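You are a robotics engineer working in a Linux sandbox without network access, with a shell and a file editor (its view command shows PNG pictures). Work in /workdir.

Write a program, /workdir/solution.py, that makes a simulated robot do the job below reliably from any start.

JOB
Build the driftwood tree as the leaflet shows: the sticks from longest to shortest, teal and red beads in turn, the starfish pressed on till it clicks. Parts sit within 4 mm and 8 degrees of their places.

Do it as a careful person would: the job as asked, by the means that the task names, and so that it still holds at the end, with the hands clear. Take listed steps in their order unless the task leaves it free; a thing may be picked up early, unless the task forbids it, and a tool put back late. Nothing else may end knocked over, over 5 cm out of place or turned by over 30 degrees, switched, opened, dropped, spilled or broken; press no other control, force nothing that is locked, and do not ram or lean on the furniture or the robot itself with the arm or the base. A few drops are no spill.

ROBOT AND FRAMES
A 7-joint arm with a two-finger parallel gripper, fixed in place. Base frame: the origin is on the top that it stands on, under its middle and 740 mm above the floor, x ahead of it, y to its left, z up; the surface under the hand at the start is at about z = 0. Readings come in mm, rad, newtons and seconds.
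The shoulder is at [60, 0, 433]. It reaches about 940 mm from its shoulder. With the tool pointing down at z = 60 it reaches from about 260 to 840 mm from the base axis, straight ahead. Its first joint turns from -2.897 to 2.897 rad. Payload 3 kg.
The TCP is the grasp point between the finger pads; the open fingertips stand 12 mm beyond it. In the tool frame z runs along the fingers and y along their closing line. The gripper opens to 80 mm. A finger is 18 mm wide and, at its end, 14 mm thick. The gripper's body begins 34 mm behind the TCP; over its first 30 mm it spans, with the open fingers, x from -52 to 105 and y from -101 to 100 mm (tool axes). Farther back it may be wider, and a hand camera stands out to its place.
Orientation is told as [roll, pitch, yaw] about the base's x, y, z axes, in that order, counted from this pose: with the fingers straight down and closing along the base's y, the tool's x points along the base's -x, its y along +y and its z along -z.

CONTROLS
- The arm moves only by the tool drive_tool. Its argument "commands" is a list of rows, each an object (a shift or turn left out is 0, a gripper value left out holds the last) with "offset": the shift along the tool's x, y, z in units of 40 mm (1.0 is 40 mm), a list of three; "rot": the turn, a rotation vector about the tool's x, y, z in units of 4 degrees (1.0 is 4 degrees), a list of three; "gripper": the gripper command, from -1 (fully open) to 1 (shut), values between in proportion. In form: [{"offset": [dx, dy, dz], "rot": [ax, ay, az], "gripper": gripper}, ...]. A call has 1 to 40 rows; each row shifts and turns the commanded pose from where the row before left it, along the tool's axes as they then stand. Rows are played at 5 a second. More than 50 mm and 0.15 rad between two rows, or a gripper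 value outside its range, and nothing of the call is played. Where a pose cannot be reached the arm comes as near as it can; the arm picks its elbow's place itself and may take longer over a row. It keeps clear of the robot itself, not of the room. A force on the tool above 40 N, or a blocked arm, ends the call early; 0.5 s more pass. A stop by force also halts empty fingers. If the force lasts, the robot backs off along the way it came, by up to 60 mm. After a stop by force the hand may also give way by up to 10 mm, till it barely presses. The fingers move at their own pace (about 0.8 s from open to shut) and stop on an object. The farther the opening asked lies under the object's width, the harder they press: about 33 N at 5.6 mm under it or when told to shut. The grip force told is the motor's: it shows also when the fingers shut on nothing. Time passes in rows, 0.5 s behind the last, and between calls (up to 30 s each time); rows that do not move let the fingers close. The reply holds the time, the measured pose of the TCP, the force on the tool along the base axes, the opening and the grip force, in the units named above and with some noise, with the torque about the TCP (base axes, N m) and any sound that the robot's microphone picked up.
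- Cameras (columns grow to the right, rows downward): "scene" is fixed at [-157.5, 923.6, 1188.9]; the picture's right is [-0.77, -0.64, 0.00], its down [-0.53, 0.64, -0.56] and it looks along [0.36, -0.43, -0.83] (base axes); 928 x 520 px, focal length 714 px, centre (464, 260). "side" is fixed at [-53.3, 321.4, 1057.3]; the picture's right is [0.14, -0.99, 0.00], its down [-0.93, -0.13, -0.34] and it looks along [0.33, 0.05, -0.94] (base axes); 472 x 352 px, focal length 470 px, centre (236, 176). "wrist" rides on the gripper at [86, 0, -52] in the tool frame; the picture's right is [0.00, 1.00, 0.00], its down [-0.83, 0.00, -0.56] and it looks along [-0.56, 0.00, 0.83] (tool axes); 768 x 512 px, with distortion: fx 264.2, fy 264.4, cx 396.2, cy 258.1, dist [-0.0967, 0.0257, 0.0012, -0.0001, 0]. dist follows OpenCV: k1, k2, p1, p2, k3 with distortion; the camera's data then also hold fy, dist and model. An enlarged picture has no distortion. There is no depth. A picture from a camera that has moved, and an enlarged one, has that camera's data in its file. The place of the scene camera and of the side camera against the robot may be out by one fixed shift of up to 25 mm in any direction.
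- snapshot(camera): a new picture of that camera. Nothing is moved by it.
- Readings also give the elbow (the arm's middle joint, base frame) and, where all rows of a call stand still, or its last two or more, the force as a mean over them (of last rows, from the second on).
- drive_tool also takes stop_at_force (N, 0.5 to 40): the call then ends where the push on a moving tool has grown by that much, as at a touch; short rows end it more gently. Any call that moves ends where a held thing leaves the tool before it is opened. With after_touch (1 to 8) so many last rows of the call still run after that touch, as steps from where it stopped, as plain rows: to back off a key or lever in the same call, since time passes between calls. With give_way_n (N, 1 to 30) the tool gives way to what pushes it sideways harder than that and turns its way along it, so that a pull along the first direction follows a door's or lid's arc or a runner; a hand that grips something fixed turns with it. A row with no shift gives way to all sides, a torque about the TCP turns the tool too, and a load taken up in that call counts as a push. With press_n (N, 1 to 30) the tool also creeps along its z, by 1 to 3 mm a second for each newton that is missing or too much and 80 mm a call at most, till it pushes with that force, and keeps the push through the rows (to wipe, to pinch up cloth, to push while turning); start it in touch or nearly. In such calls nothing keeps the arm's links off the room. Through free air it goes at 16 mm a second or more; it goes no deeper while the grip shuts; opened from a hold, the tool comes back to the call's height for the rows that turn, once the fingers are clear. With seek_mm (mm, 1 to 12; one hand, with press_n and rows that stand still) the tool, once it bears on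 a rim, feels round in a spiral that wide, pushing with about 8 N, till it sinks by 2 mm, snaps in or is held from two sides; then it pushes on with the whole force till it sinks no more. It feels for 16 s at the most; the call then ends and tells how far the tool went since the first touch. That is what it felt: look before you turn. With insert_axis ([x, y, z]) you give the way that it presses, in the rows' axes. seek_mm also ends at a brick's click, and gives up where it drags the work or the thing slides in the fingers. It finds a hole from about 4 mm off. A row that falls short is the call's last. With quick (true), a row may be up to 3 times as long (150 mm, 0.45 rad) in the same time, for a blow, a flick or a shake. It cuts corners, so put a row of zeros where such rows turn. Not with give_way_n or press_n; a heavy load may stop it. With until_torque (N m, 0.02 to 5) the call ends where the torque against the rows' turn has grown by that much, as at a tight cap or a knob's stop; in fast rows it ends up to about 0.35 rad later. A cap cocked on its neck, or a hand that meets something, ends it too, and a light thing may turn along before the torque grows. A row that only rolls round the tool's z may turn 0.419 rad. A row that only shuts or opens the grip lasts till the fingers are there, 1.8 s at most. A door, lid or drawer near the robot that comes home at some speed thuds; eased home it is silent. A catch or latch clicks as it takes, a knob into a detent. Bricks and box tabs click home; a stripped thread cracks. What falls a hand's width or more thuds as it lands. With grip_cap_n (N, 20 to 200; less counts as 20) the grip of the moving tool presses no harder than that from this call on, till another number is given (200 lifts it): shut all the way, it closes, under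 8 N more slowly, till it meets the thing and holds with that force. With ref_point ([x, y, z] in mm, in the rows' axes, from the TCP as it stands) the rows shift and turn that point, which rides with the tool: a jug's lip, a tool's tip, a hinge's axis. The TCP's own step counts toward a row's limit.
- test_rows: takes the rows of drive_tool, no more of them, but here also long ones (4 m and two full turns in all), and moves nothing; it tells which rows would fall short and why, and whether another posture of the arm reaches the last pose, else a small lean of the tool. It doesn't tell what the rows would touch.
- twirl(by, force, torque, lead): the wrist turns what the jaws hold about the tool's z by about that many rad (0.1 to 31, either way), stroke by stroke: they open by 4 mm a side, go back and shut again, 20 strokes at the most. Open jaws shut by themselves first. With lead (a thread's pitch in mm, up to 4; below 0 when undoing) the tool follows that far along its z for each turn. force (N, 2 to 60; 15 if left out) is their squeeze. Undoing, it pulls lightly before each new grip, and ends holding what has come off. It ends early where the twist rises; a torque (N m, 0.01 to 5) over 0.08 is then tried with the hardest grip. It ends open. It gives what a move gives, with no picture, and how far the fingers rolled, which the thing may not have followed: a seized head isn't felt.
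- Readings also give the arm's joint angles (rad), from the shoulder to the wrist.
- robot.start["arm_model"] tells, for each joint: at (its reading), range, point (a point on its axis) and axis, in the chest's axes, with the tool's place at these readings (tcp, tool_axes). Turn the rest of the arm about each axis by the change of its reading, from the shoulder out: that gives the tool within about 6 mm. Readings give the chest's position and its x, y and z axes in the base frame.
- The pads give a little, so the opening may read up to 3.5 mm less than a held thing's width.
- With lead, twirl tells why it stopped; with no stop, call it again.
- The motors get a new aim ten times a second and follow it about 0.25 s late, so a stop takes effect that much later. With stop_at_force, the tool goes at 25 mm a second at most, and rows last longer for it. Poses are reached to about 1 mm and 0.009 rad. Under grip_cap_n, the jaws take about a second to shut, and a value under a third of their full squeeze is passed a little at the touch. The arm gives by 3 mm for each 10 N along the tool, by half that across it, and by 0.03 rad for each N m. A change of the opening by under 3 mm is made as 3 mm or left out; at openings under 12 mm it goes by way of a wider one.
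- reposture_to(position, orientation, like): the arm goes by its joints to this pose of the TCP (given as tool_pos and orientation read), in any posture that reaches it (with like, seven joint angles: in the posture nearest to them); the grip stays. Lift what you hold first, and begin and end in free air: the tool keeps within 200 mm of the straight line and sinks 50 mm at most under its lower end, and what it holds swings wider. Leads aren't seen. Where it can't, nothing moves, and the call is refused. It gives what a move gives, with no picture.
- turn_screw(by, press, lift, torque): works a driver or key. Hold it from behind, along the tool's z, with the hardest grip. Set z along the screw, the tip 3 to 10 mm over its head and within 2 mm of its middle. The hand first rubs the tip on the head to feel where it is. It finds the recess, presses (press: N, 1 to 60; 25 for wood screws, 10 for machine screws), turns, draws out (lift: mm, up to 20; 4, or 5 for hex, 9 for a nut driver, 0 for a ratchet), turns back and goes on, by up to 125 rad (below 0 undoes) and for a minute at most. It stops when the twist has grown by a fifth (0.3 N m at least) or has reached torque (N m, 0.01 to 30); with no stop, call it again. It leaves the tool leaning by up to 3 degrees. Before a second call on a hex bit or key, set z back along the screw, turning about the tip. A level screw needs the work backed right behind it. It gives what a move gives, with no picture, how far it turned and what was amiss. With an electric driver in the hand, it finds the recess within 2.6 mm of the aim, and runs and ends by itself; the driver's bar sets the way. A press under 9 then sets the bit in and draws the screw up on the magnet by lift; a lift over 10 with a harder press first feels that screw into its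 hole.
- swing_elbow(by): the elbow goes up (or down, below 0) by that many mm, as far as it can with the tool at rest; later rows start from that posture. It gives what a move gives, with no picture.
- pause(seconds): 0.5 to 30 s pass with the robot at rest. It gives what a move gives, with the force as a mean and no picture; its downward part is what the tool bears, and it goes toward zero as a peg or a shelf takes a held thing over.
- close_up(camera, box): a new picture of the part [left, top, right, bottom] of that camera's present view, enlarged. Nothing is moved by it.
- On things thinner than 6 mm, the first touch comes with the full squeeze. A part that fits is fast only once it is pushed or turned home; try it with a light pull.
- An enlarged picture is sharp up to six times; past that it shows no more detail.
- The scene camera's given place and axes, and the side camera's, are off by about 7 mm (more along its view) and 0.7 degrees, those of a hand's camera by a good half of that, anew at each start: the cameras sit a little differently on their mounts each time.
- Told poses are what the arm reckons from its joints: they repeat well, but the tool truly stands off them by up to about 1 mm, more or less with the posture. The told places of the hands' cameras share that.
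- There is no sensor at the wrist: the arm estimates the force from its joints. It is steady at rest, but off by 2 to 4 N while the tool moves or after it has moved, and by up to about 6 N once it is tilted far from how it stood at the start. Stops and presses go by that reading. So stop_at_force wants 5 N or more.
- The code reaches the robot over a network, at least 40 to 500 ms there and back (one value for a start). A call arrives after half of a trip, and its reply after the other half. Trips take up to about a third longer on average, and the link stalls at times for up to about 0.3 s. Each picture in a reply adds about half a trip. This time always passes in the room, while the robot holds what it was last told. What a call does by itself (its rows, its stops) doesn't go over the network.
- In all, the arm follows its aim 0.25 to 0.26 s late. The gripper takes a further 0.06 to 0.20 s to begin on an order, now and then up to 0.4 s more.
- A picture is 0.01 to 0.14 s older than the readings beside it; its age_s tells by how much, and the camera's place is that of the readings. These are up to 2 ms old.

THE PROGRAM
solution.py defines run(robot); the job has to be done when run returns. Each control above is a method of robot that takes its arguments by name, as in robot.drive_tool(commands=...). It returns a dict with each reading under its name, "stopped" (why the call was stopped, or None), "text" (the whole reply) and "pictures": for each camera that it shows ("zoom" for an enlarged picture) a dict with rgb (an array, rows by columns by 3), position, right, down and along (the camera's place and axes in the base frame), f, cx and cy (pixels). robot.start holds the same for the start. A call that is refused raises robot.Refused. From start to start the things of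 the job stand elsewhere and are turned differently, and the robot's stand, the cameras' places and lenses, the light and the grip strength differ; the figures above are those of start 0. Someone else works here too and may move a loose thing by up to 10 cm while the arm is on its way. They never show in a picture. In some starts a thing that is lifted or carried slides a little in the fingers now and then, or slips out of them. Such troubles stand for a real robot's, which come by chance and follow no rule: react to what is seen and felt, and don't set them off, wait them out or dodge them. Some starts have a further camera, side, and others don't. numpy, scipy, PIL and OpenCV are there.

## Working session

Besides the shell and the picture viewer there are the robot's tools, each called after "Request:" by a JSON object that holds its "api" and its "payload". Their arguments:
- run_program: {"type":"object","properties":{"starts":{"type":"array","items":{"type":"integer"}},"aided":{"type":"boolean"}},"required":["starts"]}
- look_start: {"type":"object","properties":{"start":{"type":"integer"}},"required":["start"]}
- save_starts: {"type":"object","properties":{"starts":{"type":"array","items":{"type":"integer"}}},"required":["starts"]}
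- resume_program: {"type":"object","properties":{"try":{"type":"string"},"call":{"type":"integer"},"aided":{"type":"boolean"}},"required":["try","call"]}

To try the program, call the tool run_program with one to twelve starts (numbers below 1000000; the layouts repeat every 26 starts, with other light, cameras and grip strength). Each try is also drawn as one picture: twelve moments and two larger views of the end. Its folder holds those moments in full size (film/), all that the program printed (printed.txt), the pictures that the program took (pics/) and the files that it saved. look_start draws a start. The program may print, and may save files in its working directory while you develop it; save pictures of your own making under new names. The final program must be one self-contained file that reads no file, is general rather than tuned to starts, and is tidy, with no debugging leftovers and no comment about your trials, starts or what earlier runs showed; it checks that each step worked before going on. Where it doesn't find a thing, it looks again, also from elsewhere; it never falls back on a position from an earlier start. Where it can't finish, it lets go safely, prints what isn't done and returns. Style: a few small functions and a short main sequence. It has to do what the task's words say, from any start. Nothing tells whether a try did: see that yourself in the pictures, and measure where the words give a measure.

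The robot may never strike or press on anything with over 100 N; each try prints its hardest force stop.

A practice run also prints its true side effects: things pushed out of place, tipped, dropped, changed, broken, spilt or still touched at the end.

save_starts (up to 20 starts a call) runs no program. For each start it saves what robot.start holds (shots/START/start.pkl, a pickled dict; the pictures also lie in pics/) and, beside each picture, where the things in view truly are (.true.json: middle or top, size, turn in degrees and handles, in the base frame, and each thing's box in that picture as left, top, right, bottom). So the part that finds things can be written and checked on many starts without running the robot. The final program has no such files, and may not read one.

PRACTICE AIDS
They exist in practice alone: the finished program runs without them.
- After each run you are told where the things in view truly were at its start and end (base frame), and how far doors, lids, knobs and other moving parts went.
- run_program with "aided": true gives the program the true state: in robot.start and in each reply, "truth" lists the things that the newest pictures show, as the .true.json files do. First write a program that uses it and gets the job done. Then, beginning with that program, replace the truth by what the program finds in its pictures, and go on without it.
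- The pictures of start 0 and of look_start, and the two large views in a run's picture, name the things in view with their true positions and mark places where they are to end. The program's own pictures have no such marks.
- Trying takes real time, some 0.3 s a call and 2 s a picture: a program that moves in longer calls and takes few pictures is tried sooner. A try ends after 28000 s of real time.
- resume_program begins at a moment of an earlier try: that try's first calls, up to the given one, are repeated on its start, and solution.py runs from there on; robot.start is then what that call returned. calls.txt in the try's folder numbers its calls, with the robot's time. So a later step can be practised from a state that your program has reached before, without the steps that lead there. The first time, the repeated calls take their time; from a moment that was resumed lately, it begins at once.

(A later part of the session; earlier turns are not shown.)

```bash
cd /workdir; cat src/d_fit.py src/e_table.py
```

```text
# ---------------------------------------------------------------- outlines, as rows of point and direction

def circle(radius, z=0.0, count=48):
    angles = np.linspace(0, 360, count, False)
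    return np.stack([at_height(radius * heading(angles), z), at_height(heading(angles + 90), 0)], 1)


def flanks(eye, spine, wide, thick):
    """The two visible edges of a limb whose sections have these half axes."""
    side = unit(np.cross(spine[-1] - spine[0], spine - eye))
    a, b = (wide * side).sum(1, keepdims=True), (thick * side).sum(1, keepdims=True)
    reach = (wide * a + thick * b) / np.hypot(a, b)
    return np.concatenate([np.stack([edge, unit(np.gradient(edge, axis=0))], 1)
                           for edge in (spine + reach, (spine - reach)[::-1])])


def round_outline(kind, eye):
    """The nearer mouth of the hole, and of a bead or the trunk also the silhouette."""
    edges = [circle(HOLE_RADIUS, HEIGHT[kind] * (eye[2] > 0))] * (not 0 < eye[2] < HEIGHT[kind])
    if kind in PROFILE:
        points = np.concatenate([circle(radius, z, 72)[:, 0] for radius, z in PROFILE[kind]])
        ray = unit(HEIGHT[kind] / 2 * Z - eye)
        side = unit(np.cross(ray, Z))
        normals = heading(np.arange(3, 360, 7.5)) @ (side, np.cross(ray, side))
        outmost = ((points - eye) @ normals.T / ((points - eye) @ ray)[:, None]).argmax(0)
        edges.append(np.stack([points[outmost], np.cross(ray, normals)], 1))
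    return np.concatenate(edges)


def star_outline(eye):
    out, edges = np.linspace(16, 30, 6)[:, None], [circle(13, 0 if eye[2] < 0 else 1, 32)]
    for arm in at_height(heading(np.arange(0, 360, 72)), 0)[:, ::-1]:
        across = np.cross(X, arm)
        edges += [flanks(eye, 34 * Z + out * arm, (11.6 - 0.25 * out) * across, (7.3 - 0.16 * out) * X),
                  [(34 * Z + 33.5 * arm, unit(np.cross(arm, eye - 34 * Z)))]]
    edges.append(flanks(eye, np.outer([9, 12, 15], Z), 8.5 * X, 8.5 * Y))
    return np.concatenate(edges + [circle(3.4, 0, 24)] * bool(eye[2] < -20))


def seen_outline(shape, pose, view):
    """Points of a shape at this pose, and the way across its edge as the view shows it."""
    outline = shape(carry(inv(pose), view.eye)[0])
    points, directions = carry(pose, outline[:, 0]), outline[:, 1] @ pose[:3, :3].T
    return points, unit(np.cross(directions, points - view.eye)), directions


def edge_marks(view, shape, pose, reach):
    """The strongest edge within reach of each point of the outline, with a weight."""
    points, across, directions = seen_outline(shape, pose, view)
    steps = np.linspace(-reach - 1, reach + 1, 81)
    probes = points[:, None] + across[:, None] * steps[:, None]
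    colours = np.mean([view.colours(probes + s * directions[:, None]) for s in np.linspace(-0.4, 0.4, 5)], 0)
    colours /= colours.mean((1, 2), keepdims=True) + 10
    slopes = norm(ndimage.gaussian_filter1d(colours, 2.5, axis=1, order=1)) / 0.02
    slopes = np.tanh(slopes) * (slopes == ndimage.maximum_filter1d(slopes, 7, axis=1)) * np.exp(-0.5 * (steps / reach) ** 2)
    return probes[np.arange(len(points)), slopes.argmax(1)], across, slopes.max(1) * view.sees(points)


def fit(views, shape, pose, slack, reaches):
    """Shifts and turns a shape onto the pictures' edges; also tells what share of it lies on one.

    slack is how far it may be off, along and about the base's axes.
    """
    def moved(change):
        shift, twist = np.split(change * slack, 2)
        return frame(pose[:3, 3] + shift, spin(twist) @ pose[:3, :3])

    def misses(change):
        return np.concatenate([((seen_outline(shape, moved(change), view)[0] - places) * across).sum(1)
                               for view, (places, across, _) in zip(views, marks)])

    change = np.zeros(6)
    for reach in reaches:
        marks = [edge_marks(view, shape, moved(change), reach) for view in views]
        weight = np.concatenate([mark[2] for mark in marks])
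        change = least_squares(lambda c: np.r_[misses(c) * weight * 4 / reach, 0.5 * c], change, loss="cauchy").x
    return moved(change), np.mean((np.abs(misses(change)) < reaches[-1] / 3) * weight)


def hole_fit(view, kind, pose, slack):
    """The pose of a part, looked for near this pose by the upper mouth of its hole; or None."""
    grid, top = square(0, 21, 0.3), HEIGHT[kind] * Z
    logs = cv2.GaussianBlur(view.logs(carry(pose, at_height(grid, HEIGHT[kind]))), (0, 0), 1)
    rings = np.rint(np.multiply.outer(HOLE_RADIUS + np.array([-0.8, 0.8]), heading(np.arange(0, 360, 15))) / 0.3)
    inner, outer = (np.array([np.roll(logs, shift, (0, 1)) for shift in ring]) for ring in rings.astype(int))
    apart, uneven = (np.minimum(norm(ring - outer.mean(0)), 0.5).mean(0) for ring in (inner, outer))
    score = (apart - uneven) * (norm(grid) < 15)
    mouth = pose @ frame(at_height(grid.reshape(-1, 2)[score.argmax()], 0) + top)
    leans = np.outer((0, -12, 12, -24, 24) if slack[3] else 0, view.tool[:3, 1] @ pose[:3, :3])
    starts = [frame(0.04 * (view.eye - mouth[:3, 3])) @ mouth, *(mouth @ frame(0 * Z, spin(lean)) for lean in leans)]
    pose, share = max((fit([view], partial(round_outline, kind), start @ frame(-top), slack, (1, 0.6, 0.4))
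                       for start in starts), key=lambda pair: pair[1])
    return pose if score.max() > 0.1 and share > 0.4 else None


def rod_fit(views, xy, lowest):
    """Where the rod stands, by its flanks above the lowest height in views from two sides; or None."""
    def shape(eye):
        return flanks(eye, np.outer(np.linspace(lowest - ROD_TOP, -4.5, 12), Z), ROD_RADIUS * X, ROD_RADIUS * Y)

    shifts, score = at_height(square(0, 16, 0.5).reshape(-1, 2), 0), 1
    for view in views:
        points, across, _ = seen_outline(shape, frame(at_height(xy, ROD_TOP)), view)
        inner, outer = (view.logs(points + side * across + shifts[:, None]) for side in (-0.5, 0.5))
        contrast = np.minimum(norm((inner - outer).reshape(len(shifts), 2, 4, 3, 3).mean(3)), 0.5).mean(2).min(1)
        score = score * contrast * np.clip(0.1 + (tint(inner - outer) @ (-1, 1, 0)).mean(1), 0.02, 0.3)
    pose = frame(at_height(xy, ROD_TOP) + shifts[np.argmax(score)])
    pose, share = fit(views, shape, pose, np.array([2, 2, 0, 0, 0, 0]), (0.8, 0.5))
    return pose[:2, 3] if share > 0.55 else None


def star_match(plan, star, shifts):
    """How well the starfish, moved by each of the shifts, explains a picture: pale pink arms, brass socket."""
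    pose, shifts = star.pose(), at_height(shifts, 0)[:, None]
    points, across = (rows[32:97] for rows in seen_outline(star_outline, pose, plan.view)[:2])
    inner, outer = (plan.behind(plan.tint, points + side * across + shifts) for side in (-2, 2.5))
    warm = (norm(inner[..., :2] - (0, -0.06)) < 0.2) & (norm(outer[..., :2]) < 0.25)
    edges = np.clip((inner - outer) @ (1, -1, 2) / 0.2, -0.5, 1) * warm
    brass = plan.behind(plan.tint, carry(pose, np.outer([2, 6, 10], Z)) + shifts) @ (-1, 1, 0)
    return edges.mean(1) + 0.15 * np.clip(brass.max(1) / 0.25, 0, 1)


def star_in(plans, middle, half):
    """The starfish, looked for at the brassiest spots of an area, or None."""
    grid, found = square(middle, half, 3), []
    seen, wood, brass = (sum(plan.behind(layer(plan), at_height(grid, 8)) * 1.0 for plan in plans) for layer in (
        lambda p: p.seen, lambda p: p.wood, lambda p: p.seen * np.clip(p.tint @ (-1, 1, 0) - 0.1, 0, 0.3)))
    brass = cv2.GaussianBlur(brass / (seen + 1), (0, 0), 1.5) * (cv2.blur(wood / (seen + 0.1), (31, 31)) > 0.45)
    brass *= (norm(grid - SHOULDER) < 880) & (grid[..., 0] > -250)
    brass *= brass == ndimage.maximum_filter(brass, 11)
    shifts = square(0, 10, 2).reshape(-1, 2)
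    for spot in grid.reshape(-1, 2)[np.argsort(-brass.ravel())[:14]]:
        near = sorted((p for p in plans if p.at(p.seen, spot)), key=lambda p: norm(p.view.eye[:2] - spot))[:5]
        for yaw, lying in product(range(0, 360, 10), (True, False)):
            if near and (lying or yaw < 180):
                star = Part("star", spot - 8 * lying * heading(yaw), yaw, lying=lying)
                scores = sum(star_match(plan, star, shifts) for plan in near) / (len(near) + 0.1)
                found.append((scores.max(), replace(star, xy=star.xy + shifts[scores.argmax()])))
    score, star = max(found, key=lambda pair: pair[0], default=(0, None))
    return star if score > 0.4 else None


# ---------------------------------------------------------------- what is on the table

def true_mount(plans):
    """The camera mount with which all views agree on where the holes are."""
    sightings = [(plan.view, part) for plan in plans for part in parts_in(plan)]
    heights = np.array([HEIGHT[part.kind] for _, part in sightings])
    rays = np.array([(at_height(part.xy, HEIGHT[part.kind]) - view.eye) @ view.axes for view, part in sightings])
    told, kinds = np.array([view.told for view, _ in sightings]), np.array([part.kind for _, part in sightings])

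    def places(error):
        cameras = told @ frame(error[:3], spin(error[3:]))
        eyes, ways = cameras[:, :3, 3], np.einsum("nij,nj->ni", cameras[:, :3, :3], rays)
        return eyes + ways * ((heights - eyes[:, 2]) / ways[:, 2])[:, None]

    error = np.zeros(6)
    for limit in (25, 6):
        a, b = np.nonzero(np.triu((norm(places(error)[:, None] - places(error)) < limit) & (kinds[:, None] == kinds), 1))
        error = least_squares(lambda e: np.r_[np.diff(places(e)[[a, b], :2], axis=0).ravel(), e * np.repeat([0.2, 2], 3)],
                              error, loss="soft_l1").x
    return frame(error[:3], spin(error[3:]))


def agreed(sightings, within):
    """One part for each spot that was sighted, those sighted most often first."""
    groups = []
    while sightings:
        group = max(([b for b in sightings if b.kind == a.kind and norm(b.xy - a.xy) < within] for a in sightings), key=len)
        sightings = [part for part in sightings if part not in group]
        groups.append(group)
    return [Part(group[0].kind, np.median([part.xy for part in group], 0),
                 bearing(sum(heading(2 * part.yaw) for part in group)) / 2,
                 np.median([part.length for part in group if part.length] or 0)) for group in groups]


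def grown(heights, cells):
    return cv2.dilate(heights, cv2.getStructuringElement(cv2.MORPH_ELLIPSE, (2 * cells + 1,) * 2))


class Table:
    """The loose parts, the tree so far, and the heights of everything else."""
    CELL, MARGINS, OFF_TABLE = 2.0, (1, 3, 6), 0.1
    GRID = np.stack(np.meshgrid(np.arange(-400, 1020, CELL), np.arange(-1020, 1020, CELL), indexing="ij"), -1)
    PLATE = (np.abs(GRID - (-31, 50)) < (181, 182)).all(-1)

    def __init__(self):
        self.parts, self.tree, self.stand, self.direction, self.clicked = [], [], None, 0.0, False
        self.clutter, self.proven = None, np.zeros(self.PLATE.shape, np.uint8)

    def cells(self, xy):
        index = np.clip(np.rint((xy - self.GRID[0, 0]) / self.CELL).astype(int), 0, np.array(self.PLATE.shape) - 1)
        return index[..., 0], index[..., 1]

    def drawn(self, bulks):
        heights = np.zeros(self.PLATE.shape, np.float32)
        for ends, radius, height in sorted(bulks, key=lambda bulk: bulk[2]):
            a, b = np.stack(self.cells(ends)[::-1], 1).tolist()
            cv2.line(heights, a, b, float(height), round(2 * radius / self.CELL))
        return heights

    def tops(self):
        """The heights of the stone and of each part on the rod."""
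        return np.cumsum([HEIGHT["stand"]] + [HEIGHT[part.kind] for part in self.tree])

    def missing(self):
        """The steps to come for which no part is known."""
        return Counter(STEPS[len(self.tree):]) - Counter((part.kind, part.length) for part in self.parts)

    def next_part(self):
        """The loose part to use next: of its kind the nearest to the tree, unless it gave trouble."""
        fitting = [part for part in self.parts if (part.kind, part.length) == STEPS[len(self.tree)]]
        return min(fitting, key=lambda part: norm(part.xy - self.stand.xy) + 1000 * part.failures, default=None)

    def stack(self, part, yaw):
        self.parts = [other for other in self.parts if other is not part]
        self.tree = [*self.tree, replace(part, yaw=yaw, lying=False)]

    def loose_in(self, plan):
        """The parts that a picture shows away from the tree."""
        rod = plan.view.onto(at_height(self.stand.xy, np.arange(35, ROD_TOP, 5)), plan.LEVEL)
        return [part for part in parts_in(plan) if norm(rod - part.xy).min() > 25]

    def take_stock(self, plans, points):
        """Finds the stand and the parts that are still to go on; tells whether all are there."""
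        stands = agreed([stand for stand in map(stand_in, plans) if stand], 15)
        if stands and not (self.stand and norm(stands[0].xy - self.stand.xy) < 25):
            self.stand = stands[0]
        if not self.stand:
            return False
        known, self.parts = self.parts, []
        found = agreed([part for plan in plans for part in self.loose_in(plan)], 10)
        found += filter(None, [star_in(plans, SHOULDER, 880)])
        for kind, length in STEPS[len(self.tree):]:
            fitting = [part for part in found if part.kind == kind and abs(part.length - length) < 15]
            if fitting:
                found.remove(fitting[0])
                failures = sum(old.failures for old in known if norm(old.xy - fitting[0].xy) < 10)
                self.parts.append(replace(fitting[0], length=length, failures=failures))
        corners = np.stack(self.cells(np.array([part.xy for part in [self.stand, *self.parts]]))[::-1], 1)
        cv2.fillConvexPoly(self.proven, cv2.convexHull(np.int32(corners)), 1)
        self.map_clutter(plans, points)
        return not self.missing()

    def map_clutter(self, plans, points):
        """Whatever is neither bare wood nor of the kit is in the way, as high as its relief."""
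        bare = np.any([plan.behind(plan.wood, at_height(self.GRID, 8)) for plan in plans], 0)
        heights = np.float32(np.select([bare, ndimage.binary_fill_holes(bare)], [0, 40], self.OFF_TABLE))
        kit = [self.stand, *self.parts, *(replace(part, xy=self.stand.xy) for part in self.tree)]
        kit = grown(self.drawn([part.bulk() for part in kit]) + self.PLATE, 11) > 0
        points = points[sum(plan.behind(plan.wood | plan.seen & kit[self.cells(plan.grid())], points) for plan in plans) < 2]
        np.maximum.at(heights, self.cells(points[:, :2]), points[:, 2])
        heights[kit] = 0
        heights = cv2.morphologyEx(cv2.medianBlur(heights, 3), cv2.MORPH_CLOSE, np.ones((5, 5)))
        labels, count = ndimage.label(heights > 60)
        for label in np.nonzero(ndimage.sum_labels(heights > 140, labels, range(count + 1)) > 500)[0]:
            self.add_board(heights, points[labels[self.cells(points[:, :2])] == label][::5])
        self.clutter = grown(heights, 2)

    def add_board(self, heights, points):
        """Puts a smooth ramp in place of the points, if they lie on a leaning leaflet."""
        xy1, z = at_height(points[:, :2], 1), points[:, 2]
        plane = least_squares(lambda c: xy1 @ c - z, np.linalg.lstsq(xy1, z, None)[0], loss="cauchy", f_scale=5)
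        if np.median(np.abs(plane.fun)) < 12 and 1 < norm(plane.x[:2]) < 3:
            across, top = heading(bearing(plane.x) + 90), np.percentile(z[np.abs(plane.fun) < 12], 99) + 12
            ramp, wide = at_height(self.GRID, 1) @ plane.x, self.GRID @ across
            left, right = np.percentile(points[np.abs(plane.fun) < 12, :2] @ across, (0.2, 99.8)) + (-3, 3)
            board = (wide > left) & (wide < right) & (ramp > -50) & (ramp < top + 10)
            heights[board] = np.clip(ramp[board], 0, top)

    def refresh(self, plan):
        """Takes over what a new picture shows, also of things that were moved; gives the parts that it shows."""
        seen = self.loose_in(plan)
        missed = [old for old in self.parts if all(norm(old.xy - new.xy) > 8 for new in seen)]
        for new in seen:
            same = [old for old in self.parts if old.kind == new.kind and norm(old.xy - new.xy) <= 8]
            moved = [old for old in missed if old.kind == new.kind and abs(old.length - new.length) < 15]
            old = min(same or moved, key=lambda part: norm(part.xy - new.xy), default=None)
            if old and norm(old.xy - new.xy) < 140 and (new.length or not old.length):
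                old.xy, old.yaw = new.xy, new.yaw
                missed = [part for part in missed if part is not old]
        stand = stand_in(plan)
        if stand and 25 < norm(stand.xy - self.stand.xy) < 140:
            self.stand.xy = stand.xy
        return [part for part in self.parts if part not in missed]

    def room(self, part):
        """How good each cell is for laying the part down: far from the rest, surely on the table, within reach."""
        taken = self.clutter + self.PLATE + self.drawn([other.bulk() for other in self.parts if other is not part])
        room, outside = (ndimage.distance_transform_edt(cells == 0) * self.CELL for cells in (taken, self.proven))
        room = np.minimum(np.minimum(room, norm(self.GRID - self.stand.xy) - 130), 110)
        return room - outside / 2 - np.abs(norm(self.GRID - SHOULDER) - 450) / 6 - 1000 * (room < 30)

    def crowding(self, held, threading=False):
        """A function that rates sets of points: 0 well clear, 1 near something, 2 very near, 3 touching."""
        axis = np.array([self.stand.xy] * 2)
        rod = [(axis, 6, ROD_TOP)] * (not threading)
        ground = self.drawn([part.bulk() for part in self.parts + [self.stand] if part is not held] + rod)
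        ground = np.maximum(ground, self.clutter)
        ground[norm(self.GRID) < 105] = 500
        above = self.drawn([(*replace(part, xy=self.stand.xy).bulk()[:2], top - 12 * threading)
                            for part, top in zip(self.tree, self.tops()[1:])])
        above[self.PLATE] = np.maximum(above[self.PLATE], 112)
        maps = [[grown(heights + (heights > 0) * np.float32(cells + 1), cells) for heights in (ground, above)]
                for cells in self.MARGINS]

        def rate(points):
            cells, z = self.cells(points[..., :2]), points[..., 2] + 0.5
            return sum(((z < low[cells]) | ((z > 53) & (z < high[cells]))).any(-1) * 1 for low, high in maps)
        return rate
```

```bash
cd /workdir; cat src/f_arm.py src/g_plan.py
```

```text
# ---------------------------------------------------------------- the arm

class Chain:
    """The arm's kinematics, for many postures at once."""

    def __init__(self, start):
        model, chest = start["arm_model"], np.array(start["chest position"])
        self.at, (self.low, self.high) = np.array(model["at"]), np.array(model["range"]).T
        self.points, self.axes = model["point"] + chest, unit(np.array(model["axis"]))
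        self.tool = frame(model["tcp"] + chest, Rotation.from_matrix(np.transpose(model["tool_axes"])).as_matrix())

    def forward(self, joints):
        """The tool's poses, and a point and the direction of each joint's axis."""
        pose, points, axes = np.tile(np.eye(4), (len(joints), 1, 1)), [], []
        for point, axis, angles in zip(self.points, self.axes, (joints - self.at).T):
            points.append(pose[:, :3] @ np.append(point, 1))
            axes.append(pose[:, :3, :3] @ axis)
            pose[:, :3, :3] = pose[:, :3, :3] @ Rotation.from_rotvec(np.outer(angles, axis)).as_matrix()
            pose[:, :3, 3] = points[-1] - pose[:, :3, :3] @ point
        return pose @ self.tool, np.stack(points, 1), np.stack(axes, 1)

    def inverse(self, poses, joints=None):
        """Joint angles for the poses, with the elbow up and the joints off their limits; and which are reached."""
        if joints is None:
            azimuth, _, yaw = np.radians(polar(poses).T[:3])
            joints = np.outer(azimuth, np.eye(7)[0]) - np.outer(yaw, np.eye(7)[6]) + (0, 0.3, 0, 2, 0, 0.8, 0)
        for round_ in range(30):
            now, points, axes = self.forward(joints)
            twist = Rotation.from_matrix(poses[:, :3, :3] @ now[:, :3, :3].swapaxes(1, 2)).as_rotvec()
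            error = np.hstack([(poses - now)[:, :3, 3] / 300, twist])[..., None]
            effect = np.concatenate([np.cross(axes, now[:, None, :3, 3] - points) / 300, axes], 2)
            undo = effect @ inv(effect.swapaxes(1, 2) @ effect + 1e-3 * np.eye(6))
            pull = np.clip(joints, self.low + 0.4, self.high - 0.4) - joints * (1, 1, 1.3, 1, 1, 1, 1)
            pull = pull[..., None] * 0.3 * (round_ < 24)
            step = (pull + undo @ (error - effect.swapaxes(1, 2) @ pull))[..., 0]
            step /= np.maximum(1, np.abs(step).max(1, keepdims=True) / 0.4)
            joints = np.clip(joints + step, self.low + 0.06, self.high - 0.06)
        return joints, norm(error[..., 0]) < 3e-3

    def bulk(self, joints):
        """Points on the undersides of balls that cover the wrist and the forearm."""
        tool, points, axes = self.forward(joints)
        balls = [(tool[:, :3, 3] - back * tool[:, :3, 2], 50) for back in (180, 238)]
        balls += [(points[:, 5] - back * axes[:, 4] + side * axes[:, 5], radius) for back, side, radius in (
            (0, -3, 54), (0, 38, 54), (0, 79, 54), (65, 80, 38), (115, 75, 38), (165, 55, 46), (210, 0, 62), (290, 0, 62))]
        share = np.linspace(0, 1, 110)
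        bowl = at_height(np.sqrt(share)[:, None] * heading(137.5 * np.arange(110)), -np.sqrt(1 - share))
        return np.concatenate([middle[:, None] + radius * bowl for middle, radius in balls], 1)


def polar(poses):
    """Azimuth and distance from the shoulder, yaw against the azimuth, tilt and height."""
    out = poses[..., :2, 3] - SHOULDER
    yaw = wrap(bearing(poses[..., :2, 1]) - bearing(out) - 135) + 45
    tilt = np.degrees(np.arctan2(poses[..., 2, 0], -poses[..., 2, 2]))
    return np.stack([bearing(out), norm(out), yaw, tilt, poses[..., 2, 3]], -1)


def posed(azimuth, distance, yaw, tilt, z):
    return frame(at_height(SHOULDER + distance * heading(azimuth), z), facing(azimuth + yaw, tilt))


def raised(pose, z=None):
    """The pose at another height; by default high enough to pass over everything."""
    z = 365 + max(0, -100 * pose[2, 0] - 10) if z is None else z
    return frame(at_height(pose[:2, 3], z), pose[:3, :3])


class Arm:
    """Moves the hand and takes its pictures."""

    def __init__(self, robot):
        self.robot, self.chain, self.mount = robot, Chain(robot.start), np.eye(4)
        self.load, self.way_out = None, []
        self.lens = View(robot.start["pictures"]["wrist"], 80, self.mount)
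        self.note(robot.start)

    def note(self, reply):
        self.pose = frame(reply["tool_pos"], Rotation.from_euler("xyz", reply["orientation"]).as_matrix() @ DOWN)
        self.joints, self.gap, self.reply = np.array(reply["joint angles"]), reply["finger_gap"], reply

    def rows(self, poses, step, angle):
        rows = []
        for last, pose in zip([self.pose, *poses], poses):
            change = inv(last) @ pose
            shift, twist = change[:3, 3], Rotation.from_matrix(change[:3, :3]).as_rotvec(degrees=True)
            count = int(max(norm(shift) / step, norm(twist) / angle)) + 1
            rows += [{"offset": list(spin(-twist * k / count) @ shift / count / 40), "rot": list(twist / count / 4)}
                     for k in range(count)]
        return rows

    def reaches(self, *poses):
        return "would fall short" not in self.robot.test_rows(commands=self.rows(poses, 2000, 90))["text"]

    def move(self, *poses, step=35, **options):
        """Goes through the poses in straight lines; tells whether nothing stopped it."""
        rows = self.rows(poses, step, 7)
        for first in range(0, len(rows), 40):
            self.note(self.robot.drive_tool(commands=rows[first:first + 40], **options))
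            if self.reply["stopped"]:
                return False
        return True

    def go(self, *poses, **options):
        if not self.move(*poses, **options):
            raise Trouble(f"the arm was stopped: {self.reply['stopped']}")

    def settle(self, pose):
        """Goes to the pose as exactly as the arm can tell."""
        for _ in range(4):
            self.go(pose)
            if norm((pose - self.pose)[:3, 3]) < 0.35:
                return

    def withdraw(self):
        """Goes up to the travelling height, by the way that it came down."""
        way = [pose for pose in self.way_out if pose[2, 3] > self.pose[2, 3]]
        if way or self.pose[2, 3] < raised(self.pose)[2, 3] - 10:
            self.go(*way or [raised(self.pose)], step=25)
        self.way_out = []

    def travel(self, pose, joints=None):
        """Swings about the shoulder, high over the table, and arrives in the wanted posture."""
        self.withdraw()
        scale = np.array([10, 1, 5, 5, 1])
        corners = along([polar(self.pose) * scale, polar(pose) * scale], 34)[1:-1] / scale
        self.go(*(posed(*corner) for corner in corners), pose)
        joints = self.chain.inverse(pose[None])[0][0] if joints is None else joints
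        if np.abs(joints - self.joints).max() > 0.12 or norm((pose - self.pose)[:3, 3]) > 5:
            angles = Rotation.from_matrix(pose[:3, :3] @ DOWN).as_euler("xyz")
            try:
                self.note(self.robot.reposture_to(position=list(pose[:3, 3]), orientation=list(angles), like=list(joints)))
            except self.robot.Refused:
                pass

    def grip(self, gap):
        self.note(self.robot.drive_tool(commands=[{"gripper": float(1 - min(gap, 80) / 40)}]))

    def release(self):
        self.grip(self.load[1].opening)
        self.load = None

    def view(self):
        return View(self.robot.snapshot(camera="wrist")["pictures"]["wrist"], self.gap, self.mount)

    def close_view(self, point, radius):
        """An enlarged view of everything within the radius of a point."""
        point = carry(self.lens.tool @ inv(self.pose), point)[0]
        half = np.clip(self.lens.picture["f"] * radius / ((point - self.lens.eye) @ self.lens.axes[:, 2]), 45, 250)
        size, half = np.array(self.lens.rgb.shape[1::-1]), half * np.array([1.5, 1])
        middle = np.clip(self.lens.project(point), half, size - half)
        box = [int(side) for side in (*(middle - half), *(middle + half))]
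        return View(self.robot.close_up(camera="wrist", box=box)["pictures"]["zoom"], self.gap, self.mount)


# ---------------------------------------------------------------- choosing grasps and ways

CROWDING_COST = np.array([0, 0.5, 2.5, np.inf])


def prism(corners, ys):
    outline = along([*corners, corners[0]], 4)
    return np.concatenate([np.insert(outline, 1, y, axis=1) for y in ys])


HAND = np.concatenate([
    prism([(-29, -113), (-20, -34), (20, -34), (29, -113)], np.linspace(-101, 101, 17)),
    prism([(-52, -84), (-52, -46), (-29, -46)], (-16, -8, 0, 8, 16)),
    prism([(28, -88), (79, -70), (78, -62), (97, -49), (111, -70), (92, -83), (30, -103)], (-14, -7, 0, 7, 14)),
    *(at_height(46 * heading(np.arange(0, 360, 10)), z) for z in (-110, -125, -140, -155)),
    prism([(-25, -150), (-25, -112), (25, -112), (25, -150)], (-90, -78, -66, -54))])


def hand_points(gap):
    """Points on the hand, the camera and the fingers, in the tool's frame."""
    fingers = [(x, side * (gap / 2 + depth * min(14.5 + 0.3 * (12 - z), 27)), z) for x, side, depth, z in
               product((-9, -3, 3, 9), (-1, 1), (0, 0.5, 1), (12, 7, 2, -4, -12, -20, -28))]
    return np.concatenate([HAND, fingers])


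def part_points(part):
    """Points on a part, in its own frame."""
    ends, radius, height = replace(part, xy=np.zeros(2), yaw=0, lying=False).bulk()
    if part.kind == "star":
        return np.concatenate([circle(13, 0, 12)[:, 0], 34 * Z + circle(33, 0, 5)[:, 0, ::-1]])
    outline = (along(ends, 10)[:, None] + (radius - 5) * heading(np.arange(0, 360, 60) + 30)).reshape(-1, 2)
    return np.concatenate([at_height(outline, 0), at_height(outline, height)])


@dataclass(eq=False)
class Grasp:
    """hold is the part's pose in the tool's frame; drag is how the closing fingers move it on the table."""
    hold: np.ndarray
    width: float
    opening: float
    cost: float
    drag: np.ndarray = field(default_factory=lambda: np.eye(4))

    def lever(self):
        """How far from the hole the fingers are."""
        return norm(inv(self.hold)[:2, 3])


def grasp_at(part, xy, yaw, tilt, width, cost, z=None):
    """A grasp, given against the part as it lies; by default the fingertips stay just above the wood."""
    tool = frame(at_height(xy, z or 1.8 + heading(abs(tilt)) @ (12, 9)), facing(yaw, tilt))
    return Grasp(inv(tool) @ replace(part, xy=np.zeros(2), yaw=0).pose(), width, width + 13, cost)


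def notch_grasp(star, notch, yaw, tilt):
    """Takes the lying starfish between its arms; notch 0 has the fingers on both sides of the socket."""
    xy = (33.5, 0) - (9.7 - np.sign(90 - yaw) * 7 * np.tan(np.radians(tilt))) * heading(72 * notch)
    return grasp_at(star, xy, 72 * notch + yaw, tilt, 40, abs(tilt - 12) / 40 + (notch != 0))


def grasps(part, tilts=(0, 7, 15, 25, 35, 42), from_end=45):
    """Grasps with which the camera sees the part's hole and the hand can bring it to the rod."""
    if part.lying:
        return [notch_grasp(part, 0, 0, tilt) for tilt in (-10, 0, 9, 18)]
    if part.kind == "star":
        return [grasp_at(part, (0, 0), 90, tilt, 11, abs(tilt - 20) / 60 + (z - 42) / 8, z)
                for z, tilt in product((42, 48), tilts[:-1])]
    offsets = [x for x in (0, 14, -25, 38, -60, 63, 90) if abs(x) <= max(part.length / 2 - from_end, 0)]
    return [grasp_at(part, (x, 0), 0, tilt, WIDTH[part.kind], abs(x) / 250 + (x > 70) + max(15 - tilt - x / 3, 0) / 25)
            for x, tilt in product(offsets, tilts) if tilt < 40 or not part.length]


def rough_grasps(part):
    """Grasps that are good enough to move a part out of a tight spot."""
    if part.lying:
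        return [notch_grasp(part, *way) for way in product(range(5), (0, 180), (-10, 0, 9, 18))]
    found = grasps(part, (-33, -25, -17, -8, 0, 7, 15, 25, 35, 45), 30)
    if part.kind == "star":
        return found + [grasp_at(part, (0, 0), 0, tilt, 64, 2, 46) for tilt in (-25, 0, 25)]
    drags = [(0, -19), (0, 19)] + [*product((-25, 25), (-14, 0, 14)), (-45, 0), (45, 0)] * bool(part.length)
    for grasp, (angle, shift) in product(list(found), drags):
        pivot = frame(inv(grasp.hold)[:3, 3])
        drag = pivot @ frame(np.zeros(3), turn("z", angle)) @ frame(shift * Y) @ inv(pivot)
        opening = (grasp.width + 18 * heading(abs(angle))[1]) / heading(angle)[0] + 2 * abs(shift) + 11
        found.append(replace(grasp, drag=drag, opening=min(opening, 80), cost=grasp.cost + 3 + abs(angle) / 20))
    return found


def turned(part):
    """The part in all the turns that look the same."""
    step = 360 if part.lying else 180 if part.kind in ("stick", "star") else 15
    return [replace(part, yaw=part.yaw + extra) for extra in range(0, 360, step)]


def hand_costs(rate, poses, part, grasp):
    """How crowded it is for the hand and the part at each pose; inf where they would touch something."""
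    points = np.concatenate([hand_points(grasp.opening), carry(grasp.hold, part_points(part))])
    return CROWDING_COST[rate(carry(poses, points))]


def arm_costs(chain, rate, poses, costs, joints=None):
    """The costs of the poses with the arm's awkwardness added, and the joint angles for them."""
    free, angles, costs = np.isfinite(costs), np.zeros((len(poses), 7)), np.array(costs)
    if free.any():
        angles[free], reached = chain.inverse(poses[free], None if joints is None else np.tile(joints, (free.sum(), 1)))
        slack = np.minimum(angles[free] - chain.low, chain.high - angles[free]).min(1)
        costs[free] += np.where(reached, CROWDING_COST[rate(chain.bulk(angles[free]))], np.inf)
        costs[free] += 3 * np.maximum(0.35 - slack, 0) + 0.3 * np.abs(angles[free, 2]) + 0.03 * np.abs(angles[free, 6])
    return costs, angles


def way_up(chain, rate, part, grasp, pose, joints):
    """A free way from a grasp on the table to the travelling height, and the joint angles up there; or None."""
    azimuth, distance = polar(pose)[:2]
    lift = part.bulk()[2] + 22 - pose[2, 3]
    shifts = [np.zeros(2)] * bool(distance > 300) + [
        max(350 - distance, 60) * heading(azimuth + angle) for angle in (0, 35, -35, 75, -75, 120, -120, 180)]
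    for shift in shifts:
        top = raised(frame(at_height(shift, 0)) @ pose)
        corners = pose[:3, 3] + [(0, 0, 0), (0, 0, lift), (*(shift * 55 / max(norm(shift), 55)), lift + 3), (*shift, 200)]
        corners = [*corners, top[:3, 3]]
        poses = np.array([frame(point, pose[:3, :3]) for point in along(corners, 14)[1:]])
        costs, angles = arm_costs(chain, rate, poses, hand_costs(rate, poses, part, grasp), joints)
        if np.isfinite(costs).all() and np.abs(np.diff(angles, axis=0)).max() < 0.3 and polar(top)[1] > 295:
            return [frame(corner, pose[:3, :3]) for corner in corners], angles[-1]
    return None


def table_options(chain, table, part, spots, choice):
    """Spot, grasp, way up and posture for each way to have the part in hand at one of the spots, the best first."""
    rate, places = table.crowding(part), np.array([spot.pose() for spot in spots])
    poses = [places @ grasp.drag @ inv(grasp.hold) for grasp in choice]
    costs = [hand_costs(rate, pose, part, grasp) + grasp.cost for pose, grasp in zip(poses, choice)]
    poses = np.reshape(poses, (-1, 4, 4))
    costs, angles = arm_costs(chain, rate, poses, np.ravel(costs))
    for index in np.argsort(costs)[:min(40, np.isfinite(costs).sum())]:
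        grasp, spot = choice[index // len(spots)], spots[index % len(spots)]
        way = way_up(chain, rate, spot, grasp, poses[index], angles[index])
        if way:
            yield spot, grasp, *way


def lookouts(pose, part):
    """Two poses beside the one that holds the part over the rod's tip; the camera sees the tip from both."""
    over = raised(pose, pose[2, 3] + ROD_TOP + 14 - (pose @ part)[2, 3])
    side = np.clip(0.55 * norm((part - View.LENS)[:3, 3]), 58, 95)
    return [over @ frame(side * Y), over @ frame(-side * Y)]


def rod_options(chain, table, part, choice, direction):
    """For each grasp the cost, the tool's pose and the posture of the best way to let go on the rod."""
    rate, seat, poses, costs = table.crowding(part, True), table.tops()[-1], [], []
    if part.kind == "stick":
        yaws, extra = direction + FAN[part.length] + np.array([0, 180]), 0
    else:
        yaws = direction + np.arange(0, 360, 15 if part.kind == "star" else 30)
        extra = 8 * (np.abs(wrap(yaws - direction - 90, 180)) > 1) * (part.kind == "star")
    for grasp in choice:
        around = carry(inv(grasp.hold), np.concatenate([hand_points(grasp.width), [(0, 0, -200)]]))
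        depth = np.min(around[norm(around[:, :2]) < 6.5, 2], initial=300) - 6
        z = seat if part.kind == "star" else max(seat + 0.7, ROD_TOP - depth)
        low = [frame(at_height(table.stand.xy, z), turn("z", yaw)) @ inv(grasp.hold) for yaw in yaws]
        poses.append(np.array([[pose, *lookouts(pose, grasp.hold), raised(pose)] for pose in low]))
        costs.append(hand_costs(rate, poses[-1], part, grasp) + np.reshape(extra + (z - seat) / 70, (-1, 1)))
    costs, angles = arm_costs(chain, table.crowding(part), np.reshape(poses, (-1, 4, 4)), np.ravel(costs))
    angles = angles.reshape(len(choice), -1, 4, 7)
    costs = np.where(np.ptp(angles, axis=2).max(2) < 1.3, costs.reshape(len(choice), -1, 4).max(2), np.inf)
    return [(costs[k, best], poses[k][best, 0], angles[k, best, 3]) for k, best in enumerate(costs.argmin(1))]


def direct_options(chain, table, part):
    """The ways to take a part so that it can go straight onto the rod."""
    choice = grasps(part)
    choice = [replace(grasp, cost=grasp.cost + option[0])
              for grasp, option in zip(choice, rod_options(chain, table, part, choice, table.direction))]
    return table_options(chain, table, part, turned(part), choice)


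def blocked_parts(chain, table):
    """Plays the rest of the build through; gives the parts that could not be taken directly in their turn."""
    future = copy(table)
    while part := len(future.tree) < len(STEPS) and future.next_part():
        if not any(direct_options(chain, future, part)):
            yield part
        future.stack(part, table.direction + FAN.get(part.length, 0))


def best_direction(chain, table):
    """The direction for the sticks that is easy to build and overhangs the fewest loose parts."""
    def cost(direction):
        tree = replace(table.stand, kind="stick", length=max(FAN))
        fan = np.concatenate([along(replace(tree, length=length, yaw=direction + angle).bulk()[0], 10)
                              for length, angle in FAN.items()])
        total = sum(4 * np.exp((45 - norm(fan - part.xy).min()) / 20) for part in table.parts if part.kind != "trunk")
        for part in table.parts:
            if part.kind == "star" or part.length in list(FAN)[:3]:
                usual = [grasp for grasp in grasps(part) if grasp.cost < 0.3][-3:]
                total += min(20, *(option[0] for option in rod_options(chain, table, part, usual, direction)))
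        return total
    return min(range(0, 180, 12), key=cost)


def free_spots(table, part):
    """Places on open wood, within easy reach, to put a part down."""
    room, spots = table.room(part), []
    for _ in range(8):
        xy = table.GRID.reshape(-1, 2)[room.argmax()]
        room[norm(table.GRID - xy) < 50] = -np.inf
        yaws = bearing(xy - SHOULDER) + np.arange(-90, 91 if part.lying else 270, 30)
        spots += [replace(part, xy=xy, yaw=yaw) for yaw in yaws]
    return spots


def slide_options(chain, table, part):
    """Like table_options, for shut fingertips that press on the part and slide it to the spot."""
    rate, room, height = table.crowding(part), table.room(part), part.bulk()[2]
    offsets = {33 * part.lying + side * max(part.length / 2 - 25, 0) for side in (-1, 0, 1)}
    presses = [grasp_at(part, (x, 0), yaw, tilt, 0, tilt / 20 + abs(x) / 100, height + heading(tilt) @ (12, 9))
               for x, yaw, tilt in product(offsets, range(0, 360, 15), (0, 12, 25))]
    goals = part.xy + np.multiply.outer((40, 80, 130, 190), heading(part.yaw + np.arange(0, 360, 15))).reshape(-1, 2)
    for goal in goals[np.argsort(-room[table.cells(goals)])]:
        track = np.array([replace(part, xy=xy).pose() for xy in along([part.xy, goal], 15)])
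        if rate(carry(track, part_points(part))).max() < 3:
            choice = [replace(press, cost=press.cost + hand_costs(rate, track @ inv(press.hold), part, press).max())
                      for press in presses]
            for spot, press, *_ in islice(table_options(chain, table, part, [replace(part, xy=goal)], choice), 3):
                yield from ((spot, *option[1:]) for option in table_options(chain, table, part, [part], [press]))
```

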